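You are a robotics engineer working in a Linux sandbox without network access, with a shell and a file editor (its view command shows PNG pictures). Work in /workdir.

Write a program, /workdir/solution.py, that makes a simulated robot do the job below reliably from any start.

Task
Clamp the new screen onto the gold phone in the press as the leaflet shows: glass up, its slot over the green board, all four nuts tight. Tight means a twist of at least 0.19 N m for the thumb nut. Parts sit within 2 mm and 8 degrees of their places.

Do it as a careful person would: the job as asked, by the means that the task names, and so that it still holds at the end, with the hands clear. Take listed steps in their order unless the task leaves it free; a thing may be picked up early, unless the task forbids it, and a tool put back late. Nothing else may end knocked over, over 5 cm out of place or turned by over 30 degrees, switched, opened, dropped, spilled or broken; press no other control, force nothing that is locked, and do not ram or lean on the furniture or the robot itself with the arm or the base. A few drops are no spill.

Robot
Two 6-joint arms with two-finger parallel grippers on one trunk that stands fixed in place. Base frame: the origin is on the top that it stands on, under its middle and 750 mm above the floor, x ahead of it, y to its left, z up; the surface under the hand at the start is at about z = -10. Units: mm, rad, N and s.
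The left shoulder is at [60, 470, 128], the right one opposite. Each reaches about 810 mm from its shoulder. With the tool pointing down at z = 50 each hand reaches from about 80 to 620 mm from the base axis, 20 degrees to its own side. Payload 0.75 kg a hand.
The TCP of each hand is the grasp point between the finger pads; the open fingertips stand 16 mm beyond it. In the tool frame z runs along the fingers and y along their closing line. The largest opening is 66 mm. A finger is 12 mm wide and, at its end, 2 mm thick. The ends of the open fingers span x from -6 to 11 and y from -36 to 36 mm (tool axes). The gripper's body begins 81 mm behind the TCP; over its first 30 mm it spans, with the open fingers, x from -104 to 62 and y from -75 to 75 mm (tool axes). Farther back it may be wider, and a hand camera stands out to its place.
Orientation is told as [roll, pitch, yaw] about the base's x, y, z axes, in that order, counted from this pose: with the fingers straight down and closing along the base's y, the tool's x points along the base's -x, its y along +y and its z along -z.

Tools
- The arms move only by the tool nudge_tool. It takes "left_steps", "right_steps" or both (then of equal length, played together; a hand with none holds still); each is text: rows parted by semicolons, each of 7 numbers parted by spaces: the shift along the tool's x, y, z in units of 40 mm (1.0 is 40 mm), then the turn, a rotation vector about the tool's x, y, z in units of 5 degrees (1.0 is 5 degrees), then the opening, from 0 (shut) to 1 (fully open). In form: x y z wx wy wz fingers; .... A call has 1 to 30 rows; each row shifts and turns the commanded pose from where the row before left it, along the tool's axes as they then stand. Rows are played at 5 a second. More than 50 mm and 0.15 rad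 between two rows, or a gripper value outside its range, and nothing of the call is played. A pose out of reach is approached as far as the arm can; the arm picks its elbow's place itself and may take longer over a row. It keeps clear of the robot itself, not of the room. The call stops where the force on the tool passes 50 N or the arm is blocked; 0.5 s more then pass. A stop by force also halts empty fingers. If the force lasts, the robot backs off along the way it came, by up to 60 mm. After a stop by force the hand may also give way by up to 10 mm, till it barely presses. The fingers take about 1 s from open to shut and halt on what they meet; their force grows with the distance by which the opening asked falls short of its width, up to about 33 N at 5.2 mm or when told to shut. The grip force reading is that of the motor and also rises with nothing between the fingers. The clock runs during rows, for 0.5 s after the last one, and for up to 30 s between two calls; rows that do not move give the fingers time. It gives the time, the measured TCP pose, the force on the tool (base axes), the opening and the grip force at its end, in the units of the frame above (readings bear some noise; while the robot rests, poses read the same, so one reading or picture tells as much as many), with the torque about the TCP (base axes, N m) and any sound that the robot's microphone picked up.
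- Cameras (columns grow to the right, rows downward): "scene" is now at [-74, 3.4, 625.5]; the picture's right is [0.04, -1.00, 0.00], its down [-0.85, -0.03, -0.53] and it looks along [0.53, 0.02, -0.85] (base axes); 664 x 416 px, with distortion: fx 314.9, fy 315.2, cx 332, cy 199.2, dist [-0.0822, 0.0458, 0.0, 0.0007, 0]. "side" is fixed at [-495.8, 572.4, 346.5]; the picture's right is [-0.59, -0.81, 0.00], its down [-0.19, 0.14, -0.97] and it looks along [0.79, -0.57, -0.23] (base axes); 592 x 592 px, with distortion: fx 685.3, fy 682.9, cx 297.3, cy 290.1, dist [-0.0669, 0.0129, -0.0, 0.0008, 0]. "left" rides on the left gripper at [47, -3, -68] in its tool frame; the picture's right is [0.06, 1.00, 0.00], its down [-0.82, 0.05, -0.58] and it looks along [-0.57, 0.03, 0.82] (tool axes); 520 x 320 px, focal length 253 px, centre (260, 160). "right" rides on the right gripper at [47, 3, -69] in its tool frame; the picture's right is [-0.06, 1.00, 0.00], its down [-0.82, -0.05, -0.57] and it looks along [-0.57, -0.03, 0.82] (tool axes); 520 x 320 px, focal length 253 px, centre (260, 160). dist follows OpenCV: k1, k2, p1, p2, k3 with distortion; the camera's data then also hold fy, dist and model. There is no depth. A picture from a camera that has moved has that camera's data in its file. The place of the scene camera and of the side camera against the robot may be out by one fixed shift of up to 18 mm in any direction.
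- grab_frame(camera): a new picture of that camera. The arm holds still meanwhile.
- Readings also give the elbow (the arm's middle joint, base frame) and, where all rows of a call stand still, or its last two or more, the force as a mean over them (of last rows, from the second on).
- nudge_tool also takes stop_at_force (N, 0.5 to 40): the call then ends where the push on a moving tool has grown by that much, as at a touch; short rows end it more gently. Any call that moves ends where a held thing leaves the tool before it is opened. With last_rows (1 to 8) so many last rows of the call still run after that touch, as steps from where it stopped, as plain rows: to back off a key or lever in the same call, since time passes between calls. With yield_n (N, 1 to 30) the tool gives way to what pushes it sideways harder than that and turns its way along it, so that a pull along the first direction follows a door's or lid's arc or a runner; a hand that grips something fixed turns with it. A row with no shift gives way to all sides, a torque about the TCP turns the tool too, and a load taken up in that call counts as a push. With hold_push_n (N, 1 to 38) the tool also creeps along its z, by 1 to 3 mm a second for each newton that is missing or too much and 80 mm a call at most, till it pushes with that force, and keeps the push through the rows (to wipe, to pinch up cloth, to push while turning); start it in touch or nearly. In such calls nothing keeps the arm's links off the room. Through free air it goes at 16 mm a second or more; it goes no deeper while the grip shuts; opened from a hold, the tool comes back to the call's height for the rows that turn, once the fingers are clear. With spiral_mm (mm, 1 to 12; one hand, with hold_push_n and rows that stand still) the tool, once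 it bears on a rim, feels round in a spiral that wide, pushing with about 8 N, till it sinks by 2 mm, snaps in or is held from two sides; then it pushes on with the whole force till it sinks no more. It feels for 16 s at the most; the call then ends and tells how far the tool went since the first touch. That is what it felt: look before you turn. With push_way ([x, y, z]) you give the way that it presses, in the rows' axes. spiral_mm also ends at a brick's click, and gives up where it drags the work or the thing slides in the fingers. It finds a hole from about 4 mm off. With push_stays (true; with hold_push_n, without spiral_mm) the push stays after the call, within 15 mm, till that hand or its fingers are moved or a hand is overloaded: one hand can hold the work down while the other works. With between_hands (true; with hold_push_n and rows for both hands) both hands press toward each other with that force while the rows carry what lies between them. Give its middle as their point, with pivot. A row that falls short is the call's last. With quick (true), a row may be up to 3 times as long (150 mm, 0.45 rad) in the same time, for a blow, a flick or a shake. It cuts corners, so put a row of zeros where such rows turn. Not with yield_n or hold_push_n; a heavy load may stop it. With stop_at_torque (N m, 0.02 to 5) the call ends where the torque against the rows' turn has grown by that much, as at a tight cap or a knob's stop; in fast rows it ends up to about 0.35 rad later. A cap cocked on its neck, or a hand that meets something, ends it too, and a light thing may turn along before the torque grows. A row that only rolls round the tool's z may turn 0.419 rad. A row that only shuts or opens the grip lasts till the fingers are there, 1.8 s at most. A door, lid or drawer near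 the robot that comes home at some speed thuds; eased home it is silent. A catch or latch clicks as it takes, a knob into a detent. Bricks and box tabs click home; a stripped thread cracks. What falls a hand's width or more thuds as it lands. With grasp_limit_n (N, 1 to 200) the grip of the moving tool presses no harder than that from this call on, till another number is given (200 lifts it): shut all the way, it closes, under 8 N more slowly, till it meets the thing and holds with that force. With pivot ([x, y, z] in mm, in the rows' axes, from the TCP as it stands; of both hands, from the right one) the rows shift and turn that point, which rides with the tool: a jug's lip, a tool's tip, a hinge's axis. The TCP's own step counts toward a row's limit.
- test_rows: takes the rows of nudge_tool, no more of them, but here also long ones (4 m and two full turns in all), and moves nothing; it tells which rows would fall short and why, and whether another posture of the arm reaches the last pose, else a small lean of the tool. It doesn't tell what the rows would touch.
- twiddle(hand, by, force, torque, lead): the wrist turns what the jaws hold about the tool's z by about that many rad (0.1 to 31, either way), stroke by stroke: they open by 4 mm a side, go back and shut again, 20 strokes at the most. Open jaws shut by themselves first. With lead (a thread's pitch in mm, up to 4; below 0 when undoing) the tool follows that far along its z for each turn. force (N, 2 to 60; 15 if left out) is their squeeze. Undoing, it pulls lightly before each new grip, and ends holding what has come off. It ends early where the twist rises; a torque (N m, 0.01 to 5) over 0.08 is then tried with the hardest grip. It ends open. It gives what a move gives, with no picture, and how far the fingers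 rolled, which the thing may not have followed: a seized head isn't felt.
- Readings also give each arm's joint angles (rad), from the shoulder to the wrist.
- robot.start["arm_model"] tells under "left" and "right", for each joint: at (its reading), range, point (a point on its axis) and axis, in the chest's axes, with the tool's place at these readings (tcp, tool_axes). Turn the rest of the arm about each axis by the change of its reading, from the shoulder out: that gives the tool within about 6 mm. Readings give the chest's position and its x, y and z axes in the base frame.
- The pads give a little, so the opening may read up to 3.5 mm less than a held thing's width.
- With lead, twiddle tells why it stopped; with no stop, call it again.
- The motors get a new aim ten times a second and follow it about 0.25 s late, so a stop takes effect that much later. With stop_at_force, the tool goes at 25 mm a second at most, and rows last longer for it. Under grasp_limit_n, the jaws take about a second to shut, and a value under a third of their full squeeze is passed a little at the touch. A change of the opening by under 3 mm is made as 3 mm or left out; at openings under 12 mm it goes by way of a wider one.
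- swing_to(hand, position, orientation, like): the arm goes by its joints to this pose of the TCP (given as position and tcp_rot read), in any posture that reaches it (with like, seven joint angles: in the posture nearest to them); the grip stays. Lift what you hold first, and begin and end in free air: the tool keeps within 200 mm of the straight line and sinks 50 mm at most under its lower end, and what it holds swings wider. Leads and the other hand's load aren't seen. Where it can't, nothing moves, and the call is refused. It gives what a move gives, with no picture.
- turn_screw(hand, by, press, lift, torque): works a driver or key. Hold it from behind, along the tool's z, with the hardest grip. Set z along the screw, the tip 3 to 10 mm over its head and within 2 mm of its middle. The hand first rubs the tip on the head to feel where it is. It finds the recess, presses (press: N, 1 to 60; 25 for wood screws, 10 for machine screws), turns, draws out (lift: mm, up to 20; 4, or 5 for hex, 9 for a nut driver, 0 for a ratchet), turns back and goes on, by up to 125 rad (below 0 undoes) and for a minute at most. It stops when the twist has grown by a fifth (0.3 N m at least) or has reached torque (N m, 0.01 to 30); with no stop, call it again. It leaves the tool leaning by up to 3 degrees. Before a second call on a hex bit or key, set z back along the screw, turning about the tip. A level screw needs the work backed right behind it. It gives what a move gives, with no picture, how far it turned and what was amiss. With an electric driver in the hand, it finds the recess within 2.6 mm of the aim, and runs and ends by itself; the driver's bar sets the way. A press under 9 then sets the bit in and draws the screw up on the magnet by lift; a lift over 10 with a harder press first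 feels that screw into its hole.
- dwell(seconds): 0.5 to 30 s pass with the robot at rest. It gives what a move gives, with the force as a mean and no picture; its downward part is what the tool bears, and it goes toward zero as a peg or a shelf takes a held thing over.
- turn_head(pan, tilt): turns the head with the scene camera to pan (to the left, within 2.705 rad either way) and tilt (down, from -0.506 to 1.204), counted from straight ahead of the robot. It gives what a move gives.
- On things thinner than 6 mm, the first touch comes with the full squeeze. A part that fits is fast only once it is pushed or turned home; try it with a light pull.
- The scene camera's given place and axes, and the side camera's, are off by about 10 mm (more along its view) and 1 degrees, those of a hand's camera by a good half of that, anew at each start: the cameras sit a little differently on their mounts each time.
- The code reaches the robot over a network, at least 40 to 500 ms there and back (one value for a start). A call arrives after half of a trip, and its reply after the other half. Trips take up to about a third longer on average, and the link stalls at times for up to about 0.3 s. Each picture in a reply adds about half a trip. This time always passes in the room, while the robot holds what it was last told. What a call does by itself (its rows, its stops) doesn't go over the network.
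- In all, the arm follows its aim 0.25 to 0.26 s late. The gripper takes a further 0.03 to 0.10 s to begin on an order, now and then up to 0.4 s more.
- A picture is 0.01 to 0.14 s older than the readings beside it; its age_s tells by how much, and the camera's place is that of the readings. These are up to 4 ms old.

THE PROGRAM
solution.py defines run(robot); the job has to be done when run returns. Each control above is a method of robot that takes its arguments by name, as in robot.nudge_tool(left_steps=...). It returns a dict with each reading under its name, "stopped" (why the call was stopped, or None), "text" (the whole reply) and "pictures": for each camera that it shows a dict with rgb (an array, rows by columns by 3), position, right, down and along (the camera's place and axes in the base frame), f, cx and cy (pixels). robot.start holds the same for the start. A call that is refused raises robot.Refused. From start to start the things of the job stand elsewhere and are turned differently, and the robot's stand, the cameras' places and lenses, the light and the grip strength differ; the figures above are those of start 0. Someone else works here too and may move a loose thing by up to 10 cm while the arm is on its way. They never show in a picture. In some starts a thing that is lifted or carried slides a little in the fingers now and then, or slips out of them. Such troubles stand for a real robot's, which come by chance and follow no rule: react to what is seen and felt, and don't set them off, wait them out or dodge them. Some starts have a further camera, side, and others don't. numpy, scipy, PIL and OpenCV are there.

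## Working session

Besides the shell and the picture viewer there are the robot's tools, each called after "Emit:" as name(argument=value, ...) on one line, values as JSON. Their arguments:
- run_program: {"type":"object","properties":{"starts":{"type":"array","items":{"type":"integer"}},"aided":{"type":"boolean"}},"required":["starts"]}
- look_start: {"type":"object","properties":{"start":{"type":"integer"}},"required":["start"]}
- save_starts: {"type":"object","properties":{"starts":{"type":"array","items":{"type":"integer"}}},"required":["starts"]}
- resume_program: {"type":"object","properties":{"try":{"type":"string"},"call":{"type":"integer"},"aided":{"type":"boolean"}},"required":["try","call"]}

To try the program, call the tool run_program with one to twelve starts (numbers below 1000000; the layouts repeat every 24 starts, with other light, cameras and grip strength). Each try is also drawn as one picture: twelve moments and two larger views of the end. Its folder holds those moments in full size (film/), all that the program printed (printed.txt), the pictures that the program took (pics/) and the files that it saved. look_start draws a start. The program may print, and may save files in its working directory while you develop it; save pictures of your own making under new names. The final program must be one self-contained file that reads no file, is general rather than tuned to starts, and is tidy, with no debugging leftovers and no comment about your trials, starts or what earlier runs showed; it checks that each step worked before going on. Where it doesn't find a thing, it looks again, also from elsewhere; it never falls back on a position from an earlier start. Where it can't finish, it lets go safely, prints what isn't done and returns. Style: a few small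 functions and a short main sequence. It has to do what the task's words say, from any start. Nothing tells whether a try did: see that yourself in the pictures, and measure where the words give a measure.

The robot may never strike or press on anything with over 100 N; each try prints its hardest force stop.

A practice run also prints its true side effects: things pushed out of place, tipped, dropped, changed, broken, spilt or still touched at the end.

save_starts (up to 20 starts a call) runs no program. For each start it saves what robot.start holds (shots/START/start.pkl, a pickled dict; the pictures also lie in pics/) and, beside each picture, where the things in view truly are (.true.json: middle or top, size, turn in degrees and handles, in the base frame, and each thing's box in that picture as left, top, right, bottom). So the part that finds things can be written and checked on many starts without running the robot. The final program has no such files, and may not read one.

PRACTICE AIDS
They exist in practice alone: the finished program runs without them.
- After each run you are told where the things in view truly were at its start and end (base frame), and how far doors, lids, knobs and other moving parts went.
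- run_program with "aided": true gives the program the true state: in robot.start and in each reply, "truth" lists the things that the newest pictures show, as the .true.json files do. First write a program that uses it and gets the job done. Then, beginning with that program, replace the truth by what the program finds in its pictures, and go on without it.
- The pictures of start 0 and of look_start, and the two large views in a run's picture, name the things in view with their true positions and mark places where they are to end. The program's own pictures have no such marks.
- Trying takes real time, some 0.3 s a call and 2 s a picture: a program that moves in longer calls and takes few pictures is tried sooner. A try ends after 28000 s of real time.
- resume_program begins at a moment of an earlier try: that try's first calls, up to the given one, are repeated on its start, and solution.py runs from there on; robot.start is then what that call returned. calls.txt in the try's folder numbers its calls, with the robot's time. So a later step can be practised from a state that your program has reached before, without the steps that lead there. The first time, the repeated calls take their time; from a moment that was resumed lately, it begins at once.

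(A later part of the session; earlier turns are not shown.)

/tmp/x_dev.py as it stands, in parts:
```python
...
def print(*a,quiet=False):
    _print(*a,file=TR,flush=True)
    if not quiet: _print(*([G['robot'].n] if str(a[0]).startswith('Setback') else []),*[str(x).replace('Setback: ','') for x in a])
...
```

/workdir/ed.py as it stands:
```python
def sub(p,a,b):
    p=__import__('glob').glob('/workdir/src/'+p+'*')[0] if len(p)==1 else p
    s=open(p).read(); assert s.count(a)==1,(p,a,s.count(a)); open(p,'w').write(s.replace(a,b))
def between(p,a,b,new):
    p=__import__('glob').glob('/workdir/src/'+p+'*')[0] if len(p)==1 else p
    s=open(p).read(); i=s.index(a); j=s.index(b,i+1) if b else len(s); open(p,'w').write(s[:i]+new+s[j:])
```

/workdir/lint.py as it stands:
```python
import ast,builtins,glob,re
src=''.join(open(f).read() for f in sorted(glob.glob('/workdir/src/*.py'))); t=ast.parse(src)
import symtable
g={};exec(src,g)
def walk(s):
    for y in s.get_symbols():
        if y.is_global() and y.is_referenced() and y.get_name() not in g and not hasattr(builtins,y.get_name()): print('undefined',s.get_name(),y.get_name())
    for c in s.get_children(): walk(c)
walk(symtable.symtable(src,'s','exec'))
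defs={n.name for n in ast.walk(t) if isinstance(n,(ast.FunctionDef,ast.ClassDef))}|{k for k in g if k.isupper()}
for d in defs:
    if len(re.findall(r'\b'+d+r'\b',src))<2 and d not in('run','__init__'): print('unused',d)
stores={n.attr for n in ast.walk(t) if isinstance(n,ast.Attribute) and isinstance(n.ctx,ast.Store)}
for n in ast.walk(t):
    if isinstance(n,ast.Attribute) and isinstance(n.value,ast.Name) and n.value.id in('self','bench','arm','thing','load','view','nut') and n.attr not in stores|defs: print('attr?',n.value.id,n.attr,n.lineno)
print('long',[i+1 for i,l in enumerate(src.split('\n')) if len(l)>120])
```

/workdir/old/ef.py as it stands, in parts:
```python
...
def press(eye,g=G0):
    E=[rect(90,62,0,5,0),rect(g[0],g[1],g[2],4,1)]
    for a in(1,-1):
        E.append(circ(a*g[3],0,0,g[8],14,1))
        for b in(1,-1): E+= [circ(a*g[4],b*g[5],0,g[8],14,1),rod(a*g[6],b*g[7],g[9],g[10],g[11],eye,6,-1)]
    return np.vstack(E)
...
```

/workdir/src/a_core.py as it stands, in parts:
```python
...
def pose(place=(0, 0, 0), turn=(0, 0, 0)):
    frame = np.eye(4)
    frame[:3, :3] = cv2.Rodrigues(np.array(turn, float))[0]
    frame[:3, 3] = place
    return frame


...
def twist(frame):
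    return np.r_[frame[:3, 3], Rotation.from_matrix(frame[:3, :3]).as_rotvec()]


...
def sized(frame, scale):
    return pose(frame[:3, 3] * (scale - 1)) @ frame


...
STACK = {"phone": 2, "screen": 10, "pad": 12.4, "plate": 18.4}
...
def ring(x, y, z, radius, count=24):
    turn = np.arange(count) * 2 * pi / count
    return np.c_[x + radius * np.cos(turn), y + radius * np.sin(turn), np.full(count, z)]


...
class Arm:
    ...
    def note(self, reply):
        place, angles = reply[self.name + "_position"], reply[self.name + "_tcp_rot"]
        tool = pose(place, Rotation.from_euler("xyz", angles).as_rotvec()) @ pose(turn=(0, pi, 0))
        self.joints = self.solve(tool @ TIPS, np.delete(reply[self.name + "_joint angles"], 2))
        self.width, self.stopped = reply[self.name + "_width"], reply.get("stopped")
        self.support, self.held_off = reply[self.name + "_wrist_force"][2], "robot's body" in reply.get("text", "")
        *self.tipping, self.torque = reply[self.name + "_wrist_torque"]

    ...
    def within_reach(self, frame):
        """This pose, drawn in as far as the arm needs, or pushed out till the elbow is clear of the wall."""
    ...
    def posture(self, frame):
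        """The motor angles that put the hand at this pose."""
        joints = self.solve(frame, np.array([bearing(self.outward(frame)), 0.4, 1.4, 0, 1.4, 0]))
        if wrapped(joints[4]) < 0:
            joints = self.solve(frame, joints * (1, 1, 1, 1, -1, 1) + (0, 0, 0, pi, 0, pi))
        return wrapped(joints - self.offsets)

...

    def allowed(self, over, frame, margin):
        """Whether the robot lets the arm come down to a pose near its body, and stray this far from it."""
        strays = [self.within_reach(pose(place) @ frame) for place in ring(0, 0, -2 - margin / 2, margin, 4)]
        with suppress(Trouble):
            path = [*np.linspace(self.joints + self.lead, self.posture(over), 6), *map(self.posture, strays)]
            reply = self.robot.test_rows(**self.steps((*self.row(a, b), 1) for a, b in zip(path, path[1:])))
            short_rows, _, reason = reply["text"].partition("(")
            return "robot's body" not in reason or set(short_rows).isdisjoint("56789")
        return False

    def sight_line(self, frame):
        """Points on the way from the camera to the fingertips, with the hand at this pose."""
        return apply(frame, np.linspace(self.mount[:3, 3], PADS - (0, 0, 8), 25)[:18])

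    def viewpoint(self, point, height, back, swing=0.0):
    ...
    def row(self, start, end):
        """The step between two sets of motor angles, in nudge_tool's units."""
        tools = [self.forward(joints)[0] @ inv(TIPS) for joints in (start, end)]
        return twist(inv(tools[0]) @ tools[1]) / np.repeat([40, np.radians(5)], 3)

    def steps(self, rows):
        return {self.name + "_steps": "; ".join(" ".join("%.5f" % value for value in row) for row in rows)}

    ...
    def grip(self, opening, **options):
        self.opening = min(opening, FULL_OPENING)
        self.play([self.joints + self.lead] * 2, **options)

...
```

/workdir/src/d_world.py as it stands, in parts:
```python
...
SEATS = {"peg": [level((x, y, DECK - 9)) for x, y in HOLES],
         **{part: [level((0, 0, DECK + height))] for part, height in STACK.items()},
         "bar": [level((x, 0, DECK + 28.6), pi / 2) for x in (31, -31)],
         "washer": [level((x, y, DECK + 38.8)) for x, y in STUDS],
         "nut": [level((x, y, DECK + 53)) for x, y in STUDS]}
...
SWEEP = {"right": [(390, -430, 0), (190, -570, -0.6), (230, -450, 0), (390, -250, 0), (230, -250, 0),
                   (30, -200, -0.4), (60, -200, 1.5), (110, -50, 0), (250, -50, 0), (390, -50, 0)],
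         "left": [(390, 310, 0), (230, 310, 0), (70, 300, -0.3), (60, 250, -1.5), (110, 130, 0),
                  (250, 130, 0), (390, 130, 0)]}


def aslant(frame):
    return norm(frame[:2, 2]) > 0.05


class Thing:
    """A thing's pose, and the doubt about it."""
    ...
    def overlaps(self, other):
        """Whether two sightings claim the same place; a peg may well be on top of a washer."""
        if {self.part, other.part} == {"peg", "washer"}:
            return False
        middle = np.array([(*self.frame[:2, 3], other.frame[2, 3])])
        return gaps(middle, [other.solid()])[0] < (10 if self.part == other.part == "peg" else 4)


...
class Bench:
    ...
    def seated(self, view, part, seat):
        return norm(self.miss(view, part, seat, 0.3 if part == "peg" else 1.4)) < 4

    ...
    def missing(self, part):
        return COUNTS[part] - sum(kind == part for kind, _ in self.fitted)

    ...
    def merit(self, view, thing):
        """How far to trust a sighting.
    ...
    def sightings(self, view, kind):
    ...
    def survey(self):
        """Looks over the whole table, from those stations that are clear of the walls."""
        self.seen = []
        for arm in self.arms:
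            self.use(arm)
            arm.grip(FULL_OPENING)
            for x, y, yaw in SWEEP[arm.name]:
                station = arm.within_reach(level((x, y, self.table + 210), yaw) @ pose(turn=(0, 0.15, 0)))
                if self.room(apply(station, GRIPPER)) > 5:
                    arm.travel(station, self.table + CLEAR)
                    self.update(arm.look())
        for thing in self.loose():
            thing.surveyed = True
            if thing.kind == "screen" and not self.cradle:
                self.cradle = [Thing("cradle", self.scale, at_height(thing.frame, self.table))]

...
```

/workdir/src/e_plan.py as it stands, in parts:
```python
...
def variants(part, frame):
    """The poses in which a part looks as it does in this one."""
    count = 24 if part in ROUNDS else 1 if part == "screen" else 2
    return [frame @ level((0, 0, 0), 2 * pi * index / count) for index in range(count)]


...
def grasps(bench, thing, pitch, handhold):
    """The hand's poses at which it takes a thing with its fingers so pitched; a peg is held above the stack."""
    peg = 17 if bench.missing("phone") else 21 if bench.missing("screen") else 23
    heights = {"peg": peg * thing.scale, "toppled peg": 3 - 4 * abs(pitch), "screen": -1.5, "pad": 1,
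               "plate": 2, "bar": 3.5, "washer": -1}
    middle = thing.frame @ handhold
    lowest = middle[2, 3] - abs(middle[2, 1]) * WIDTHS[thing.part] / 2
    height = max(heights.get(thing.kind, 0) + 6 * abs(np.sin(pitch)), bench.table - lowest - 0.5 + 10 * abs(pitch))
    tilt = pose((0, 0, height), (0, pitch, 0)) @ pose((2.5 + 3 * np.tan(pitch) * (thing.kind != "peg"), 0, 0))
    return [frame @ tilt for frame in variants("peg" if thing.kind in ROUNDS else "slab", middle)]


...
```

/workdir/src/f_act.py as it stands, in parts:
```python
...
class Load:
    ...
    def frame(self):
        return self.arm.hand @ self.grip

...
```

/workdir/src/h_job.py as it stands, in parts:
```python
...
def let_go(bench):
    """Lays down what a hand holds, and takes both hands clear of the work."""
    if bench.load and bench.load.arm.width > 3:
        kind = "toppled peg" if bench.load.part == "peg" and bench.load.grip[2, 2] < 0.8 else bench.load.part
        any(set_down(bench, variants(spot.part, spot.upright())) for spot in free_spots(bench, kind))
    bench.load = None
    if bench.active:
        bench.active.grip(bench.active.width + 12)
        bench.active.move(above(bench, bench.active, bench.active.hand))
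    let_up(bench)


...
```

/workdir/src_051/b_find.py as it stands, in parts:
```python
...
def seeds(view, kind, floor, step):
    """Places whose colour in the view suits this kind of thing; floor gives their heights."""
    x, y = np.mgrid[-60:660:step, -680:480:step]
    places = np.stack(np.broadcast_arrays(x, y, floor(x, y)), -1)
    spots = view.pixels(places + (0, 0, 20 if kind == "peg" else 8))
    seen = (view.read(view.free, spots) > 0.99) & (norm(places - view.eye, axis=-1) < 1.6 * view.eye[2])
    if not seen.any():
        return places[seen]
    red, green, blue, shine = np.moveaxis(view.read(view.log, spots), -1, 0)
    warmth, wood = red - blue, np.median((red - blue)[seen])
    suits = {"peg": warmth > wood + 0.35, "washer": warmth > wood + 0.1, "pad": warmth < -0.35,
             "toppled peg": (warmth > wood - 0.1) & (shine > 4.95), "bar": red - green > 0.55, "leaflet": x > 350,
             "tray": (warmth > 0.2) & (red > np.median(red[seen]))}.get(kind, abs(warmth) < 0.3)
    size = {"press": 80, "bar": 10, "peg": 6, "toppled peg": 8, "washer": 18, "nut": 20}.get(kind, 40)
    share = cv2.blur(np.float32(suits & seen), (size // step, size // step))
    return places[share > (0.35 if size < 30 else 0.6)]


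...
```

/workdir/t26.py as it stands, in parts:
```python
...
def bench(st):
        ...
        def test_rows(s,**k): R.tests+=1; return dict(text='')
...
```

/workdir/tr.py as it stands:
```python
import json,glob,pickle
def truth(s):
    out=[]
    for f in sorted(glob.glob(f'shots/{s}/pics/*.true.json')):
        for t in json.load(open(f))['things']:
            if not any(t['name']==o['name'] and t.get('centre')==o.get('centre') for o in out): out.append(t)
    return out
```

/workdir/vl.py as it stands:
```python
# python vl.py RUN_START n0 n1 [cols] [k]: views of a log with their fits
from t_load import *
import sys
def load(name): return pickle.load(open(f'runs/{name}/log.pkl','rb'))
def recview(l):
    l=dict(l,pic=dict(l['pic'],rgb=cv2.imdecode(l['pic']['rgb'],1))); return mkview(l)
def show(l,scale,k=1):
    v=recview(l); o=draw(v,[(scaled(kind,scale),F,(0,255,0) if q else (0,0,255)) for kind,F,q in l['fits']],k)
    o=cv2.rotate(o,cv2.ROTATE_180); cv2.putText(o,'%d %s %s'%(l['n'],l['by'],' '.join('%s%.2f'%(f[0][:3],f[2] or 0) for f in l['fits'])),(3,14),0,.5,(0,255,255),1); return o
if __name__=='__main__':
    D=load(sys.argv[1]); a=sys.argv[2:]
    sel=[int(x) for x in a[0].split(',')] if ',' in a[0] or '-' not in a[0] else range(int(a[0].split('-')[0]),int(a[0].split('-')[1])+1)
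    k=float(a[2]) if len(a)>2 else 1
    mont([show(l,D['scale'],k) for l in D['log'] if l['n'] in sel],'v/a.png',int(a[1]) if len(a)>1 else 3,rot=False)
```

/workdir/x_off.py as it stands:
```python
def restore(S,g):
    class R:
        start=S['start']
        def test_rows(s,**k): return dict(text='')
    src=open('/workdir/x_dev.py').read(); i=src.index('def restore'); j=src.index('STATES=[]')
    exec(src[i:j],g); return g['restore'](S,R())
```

```bash
cd /workdir && grep -v "^      " runs/060_start47/trace.txt | cut -c1-160 | sed -n 12,30p; cat > t106.py <<'E'
from vl import *
import x_off
r=sys.argv[1]; a,b_=int(sys.argv[2]),int(sys.argv[3])
D=load(r)
for l in D['log']:
    if a<=l['n']<=b_ and l['by'] in('find_press',):
        S=[s for s in D['states'] if s['n']<=l['n']+3][-1]; b=x_off.restore(S,globals())
        for k,F,q in l['fits']:
            if k=='press': b.press.frame=F
        v=recview(l); print(l['n'],len(b.fitted),end=' ')
        for kind in filter(b.missing,STACK):
            print(kind,[(round(float(t.quality),2),(inv(b.press.frame)@t.frame)[:3,3].round().tolist(),bool(aslant(t.frame))) for t in b.sightings(v,kind) if t.overlaps(b.press)],end=' ')
            out=[]
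            for s in variants('slab',sized(SEATS[kind][0],b.scale)):
                t=Thing(kind,b.scale,b.press.frame@s); out.append('%d/%.2f'%(b.seated(v,kind,s),b.merit(v,t)))
            print(out,end=' | ')
        print()
E
python t106.py 060_start47 590 700
```

```text
step 5 peg call 327 t 510
   327 peg [487. 179.] q0.90 left -0.15 [0. 0. 0.] cost 2.2 
   slid? 340 peg [-1.3  0.5 -6. ] 0.92
step 6 phone call 357 t 554
   385 phone [ 160. -175.] q0.88 right 0 [0. 0. 0.] cost 6.6 
   TROUBLE 425 fit_in
x 425 the phone lies too far off in the hand
step 6 phone call 441 t 683
   443 phone [200. -35.] q0.73 right 0 [0. 0. 0.] cost 6.9 
   TROUBLE 495 fit_in
x 495 the phone lies too far off in the hand
step 6 phone call 509 t 813
   511 phone [198. -33.] q0.71 right 0 [0. 0. 0.] cost 7.0 
   TROUBLE 560 fit_in
x 560 the phone lies too far off in the hand
step 6 phone call 574 t 940
   576 phone [202. -37.] q0.83 right 0 [0. 0. 0.] cost 6.4 
   !! stopped 592  row 14 (right hand): the held thing left the tool; the commanded pose is now th
   TROUBLE 592 move
606 6 phone [] ['0/-0.00', '0/-0.00'] | screen [] ['0/0.00', '0/0.00'] | pad [] ['0/-0.00', '0/-0.00'] | plate [] ['0/-0.00', '0/-0.00'] | 
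608 6 phone [] ['0/-0.00', '0/-0.00'] | screen [] ['0/0.00', '0/0.00'] | pad [] ['0/-0.00', '0/-0.00'] | plate [] ['0/-0.00', '0/-0.00'] | 
648 6 phone [] ['0/-0.00', '0/-0.00'] | screen [] ['0/0.00', '0/0.00'] | pad [] ['0/-0.00', '0/-0.00'] | plate [] ['0/-0.00', '0/-0.00'] | 
650 6 phone [] ['0/-0.00', '0/-0.00'] | screen [] ['0/0.00', '0/0.00'] | pad [] ['0/-0.00', '0/-0.00'] | plate [] ['0/-0.00', '0/-0.00'] | 
690 6 phone [] ['0/-0.00', '0/-0.00'] | screen [] ['0/0.00', '0/0.00'] | pad [] ['0/-0.00', '0/-0.00'] | plate [] ['0/-0.00', '0/-0.00'] | 
692 6 phone [] ['0/-0.00', '0/-0.00'] | screen [] ['0/0.00', '0/0.00'] | pad [] ['0/-0.00', '0/-0.00'] | plate [] ['0/-0.00', '0/-0.00'] | 
```

```bash
cd /workdir && cat vm.py; ./tt 060_start47 586 610; rm -f v/a.png; python vm.py 2 1.3 060_start47:606,608
```

```text
# python vm.py cols k RUN:n,n RUN:n,n : views of several logs
from vl import *
out=[]
for a in sys.argv[3:]:
    r,ns=a.split(':'); D=load(r); sel=[]
    for x in ns.split(','): sel+=list(range(int(x.split('-')[0]),int(x.split('-')[-1])+1))
    out+=[show(l,D['scale'],float(sys.argv[2])) for l in D['log'] if l['n'] in sel]
mont(out,'v/a.png',int(sys.argv[1]),rot=False)
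 586 refit phone 0.72 [ 0.4 -0. -0.2 -0. -0. -0. ] z-1.1
 588 trim [-0.2 -1.6] moved [-0.7 -1.4]
 589 grip 60.9 19.6
 590 move z24.1 [ 1.5 -0.4 -1.4 -0.2 -0.1 -0. ] F [-0.4 1.3 -6.2]
 591 load 0.68 0.70 0.71 0.70 0.70 0.68 [-2.4 -0.5 -0.2] pitch 0.1
 !! stopped 592 row 14 (right hand): the held thing left the tool; the commanded pose is now th
 592 move z110.3 [-2.3 2.1 3.9 0.4 0. -0.1] F [2. 0.4 0.2]
 TROUBLE 592 move
Setback: the right arm was stopped: stopped in row 14 (right hand): the held thing left the tool; the commanded pose is now the measured one
 593 move z110.2 [-3.6 -1.5 4.5 -0.3 -0.5 -0.1] F [ 3.1 11.5 0.5]
 594 move z30.2 [ 0.2 0.8 -1.2 0.1 0.2 0.4] F [-1.1 -1.3 3.1]
 596 move z10.2 [ 1.6 1.1 -0.2 -0. -0.1 0. ] F [0.5 0.9 2.9]
 597 lower z-0.8 [-0.3 -1.3 0.5 -0.1 0. -0.1] F [0.1 1. 3.4]
 598 grip 0.0 25.7
 599 grip 65.9 0.1
 600 move z86.0 [-1.1 -0.1 -0.1 0.4 0.1 -0. ] F [ 1.6 -0.1 -4.7]
 601 grip 65.9 0.1
 603 grip 65.9 0.1
 604 move z110.0 [-0.3 0. -1.6 -0.1 -0. 0.1] F [ 0.9 1.4 -4.5]
 605 move z199.7 [-0.7 -0.4 3.5 0.2 0.4 -0.4] F [ -8. -12.3 -5.2]
 606 refit press 0.73 [ 0. -0. -0. -0. -0. -0.] z-0.5
 606 refit peg 0.80 [-0.4 0. -0. 0. -0. -0.1] z4.6
 606 refit peg 1.00 [ 0.3 -0.4 -0.1 0. -0. 0.9] z4.6
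step 6 phone call 606 t 1007
 607 move z199.5 [ 1.2 -1. -1.7 -0.3 0. -0.3] F [5.1 9.3 4.3]
 608 refit press 0.71 [-0. -0. 0. -0. -0. -0.] z-0.5
 608 refit peg 0.78 [-0.6 -0.4 -0. 0. 0. 0.5] z4.6
 608 refit peg 1.00 [ 0.3 -0.5 -0.1 0.1 -0. -0.9] z4.7
 609 grip 65.9 0.0
 610 move z210.0 [-0.5 -0.9 -3.6 1.3 0.3 0.4] F [-6.3 0.1 -2. ]
```

View /workdir/v/a.png

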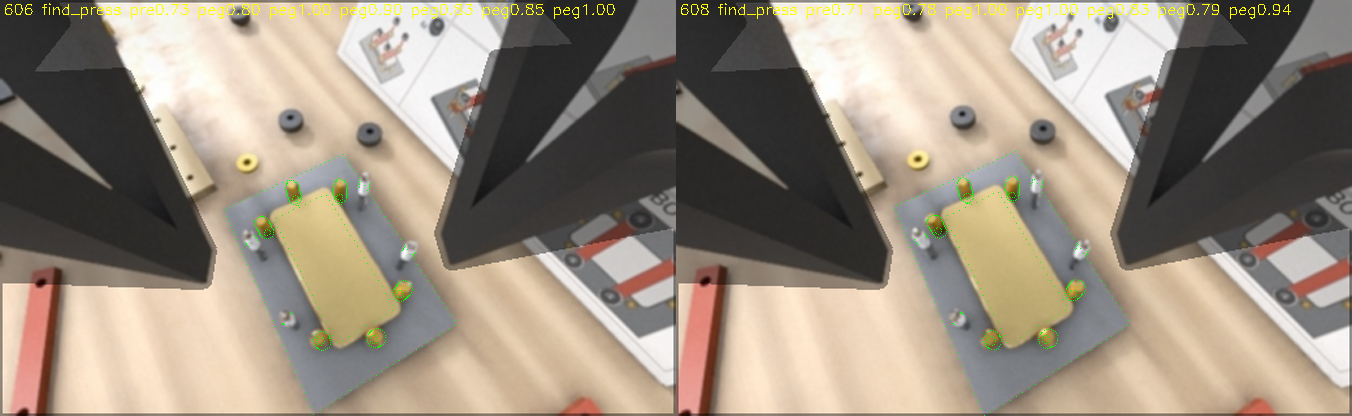

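```bash
cd /workdir && cat > p21.py <<'E'
from ed import *
sub('e','peg = 17 if bench.missing("phone") else 21 if bench.missing("screen") else 23','peg = 17 if bench.missing("phone") else 23.5 if bench.missing("screen") else 25')
sub('h','''    if bench.load and bench.load.arm.width > 3:
''','''    if bench.load:
        bench.load.arm.grip(0)
    if bench.load and bench.load.arm.width > 3:
''')
between('a','''    def allowed(self, over, frame, margin):''','''    def sight_line(''','''    def allowed(self, over, frame, margin):
        """Whether the robot lets the arm come down to a pose near its body, and stray this far from it."""
        key = (margin, *np.round(twist(frame) / np.repeat([1, 0.02], 3)))
        if key not in self.verdicts:
            self.verdicts[key] = False
            strays = [self.within_reach(pose(place) @ frame) for place in ring(0, 0, -2 - margin / 2, margin, 4)]
            with suppress(Trouble):
                path = [*np.linspace(self.joints + self.lead, self.posture(over), 6), *map(self.posture, strays)]
                reply = self.robot.test_rows(**self.steps((*self.row(a, b), 1) for a, b in zip(path, path[1:])))
                short_rows, _, reason = reply["text"].partition("(")
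                self.verdicts[key] = "robot's body" not in reason or set(short_rows).isdisjoint("56789")
        return self.verdicts[key]

''')
sub('a','''        self.width, self.stopped = reply[self.name + "_width"], reply.get("stopped")
''','''        self.width, self.stopped, self.verdicts = reply[self.name + "_width"], reply.get("stopped"), {}
''')
sub('b','x, y = np.mgrid[-60:660:step, -680:480:step]','x, y = np.mgrid[-60:660:step, -680:680:step]')
sub('d','''                  (250, 130, 0), (390, 130, 0)]}
''','''                  (250, 130, 0), (390, 130, 0)]}
OUTSKIRTS = {"right": [], "left": [(250, 620, 0.5), (390, 490, 0)]}
''')
sub('d','''            for x, y, yaw in SWEEP[arm.name]:''','''            for x, y, yaw in OUTSKIRTS[arm.name] * (self.setbacks > 0) + SWEEP[arm.name]:''')
E
python p21.py && python lint.py; cat t52.py | head -30; ls runs | tail -15; ls runs | sed 's/.*start//' | sort -n | uniq | tr '\n' ' '
```

```text
undefined top z
undefined top x
undefined top y
undefined top part
undefined top height
undefined top steep
undefined top turn
undefined top kind
undefined top size
long []
# smoke test of the nut phase with a fake robot
from t26 import *
import t_load
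g=Arm.forward.__globals__
def send(s,rows,aim,options):
    s.joints=aim.copy(); s.lead=np.zeros(6); s.width=max(s.opening,25); s.stopped=None; s.support=12*('hold_push_n' in options); N[0]+=1; s.torque=(np.random.choice([.1]*25+[.7]) if len(rows)<5 and s.opening==0 else 0)+.7*(N[0]>500 and s.opening==0)
    if 'hold_push_n' in options: s.joints=s.posture(at_height(s.hand,b.table+DECK))
N=[0]; Arm.send=send; Arm.snap=Arm.look=lambda s:None; Thing.refit=lambda *a:1; Bench.take_stock=lambda *a:print('stock')
for st in range(0,24,3):
    b=bench(st); b.seen=[]; b.fitted=[(p,sized(s,b.scale)) for p in SEATS for s in SEATS[p]]; b.active=b.arms[0]; b.robot.Refused=KeyError; N[0]=0
    g['Bench']=lambda r:b; t0=time.time(); run(b.robot); g['Bench']=Bench; print(st,N,time.time()-t0)
059_start63
059_start8
059_start96
060_start12
060_start17
060_start23
060_start31
060_start36
060_start47
060_start49
060_start50
060_start55
060_start63
060_start8
060_start96
0 1 2 3 4 5 6 7 8 9 10 11 12 13 14 15 16 17 19 20 21 22 23 25 26 27 28 29 30 31 32 33 34 35 36 37 39 40 41 42 43 45 46 47 49 50 51 55 61 63 67 68 69 71 72 86 96 110 
```

```bash
cd /workdir && timeout 200 python t26.py 2 && sed -i 's/range(0,24,3)/range(0,24,13)/' t52.py && timeout 250 python t52.py | tail -5; ./dev "stop=99,limit=7500" && rm -rf src_061 && cp -r src src_061
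```

```text
2: peg l 0.45 [0. 0.] 7 | phone r 0 [0. 0.] 10 | 10s 140
The screen is clamped and all four nuts are tight.
0 [610] 13.540130376815796
stock
The screen is clamped and all four nuts are tight.
13 [645] 17.896528244018555
1924 solution.py
```

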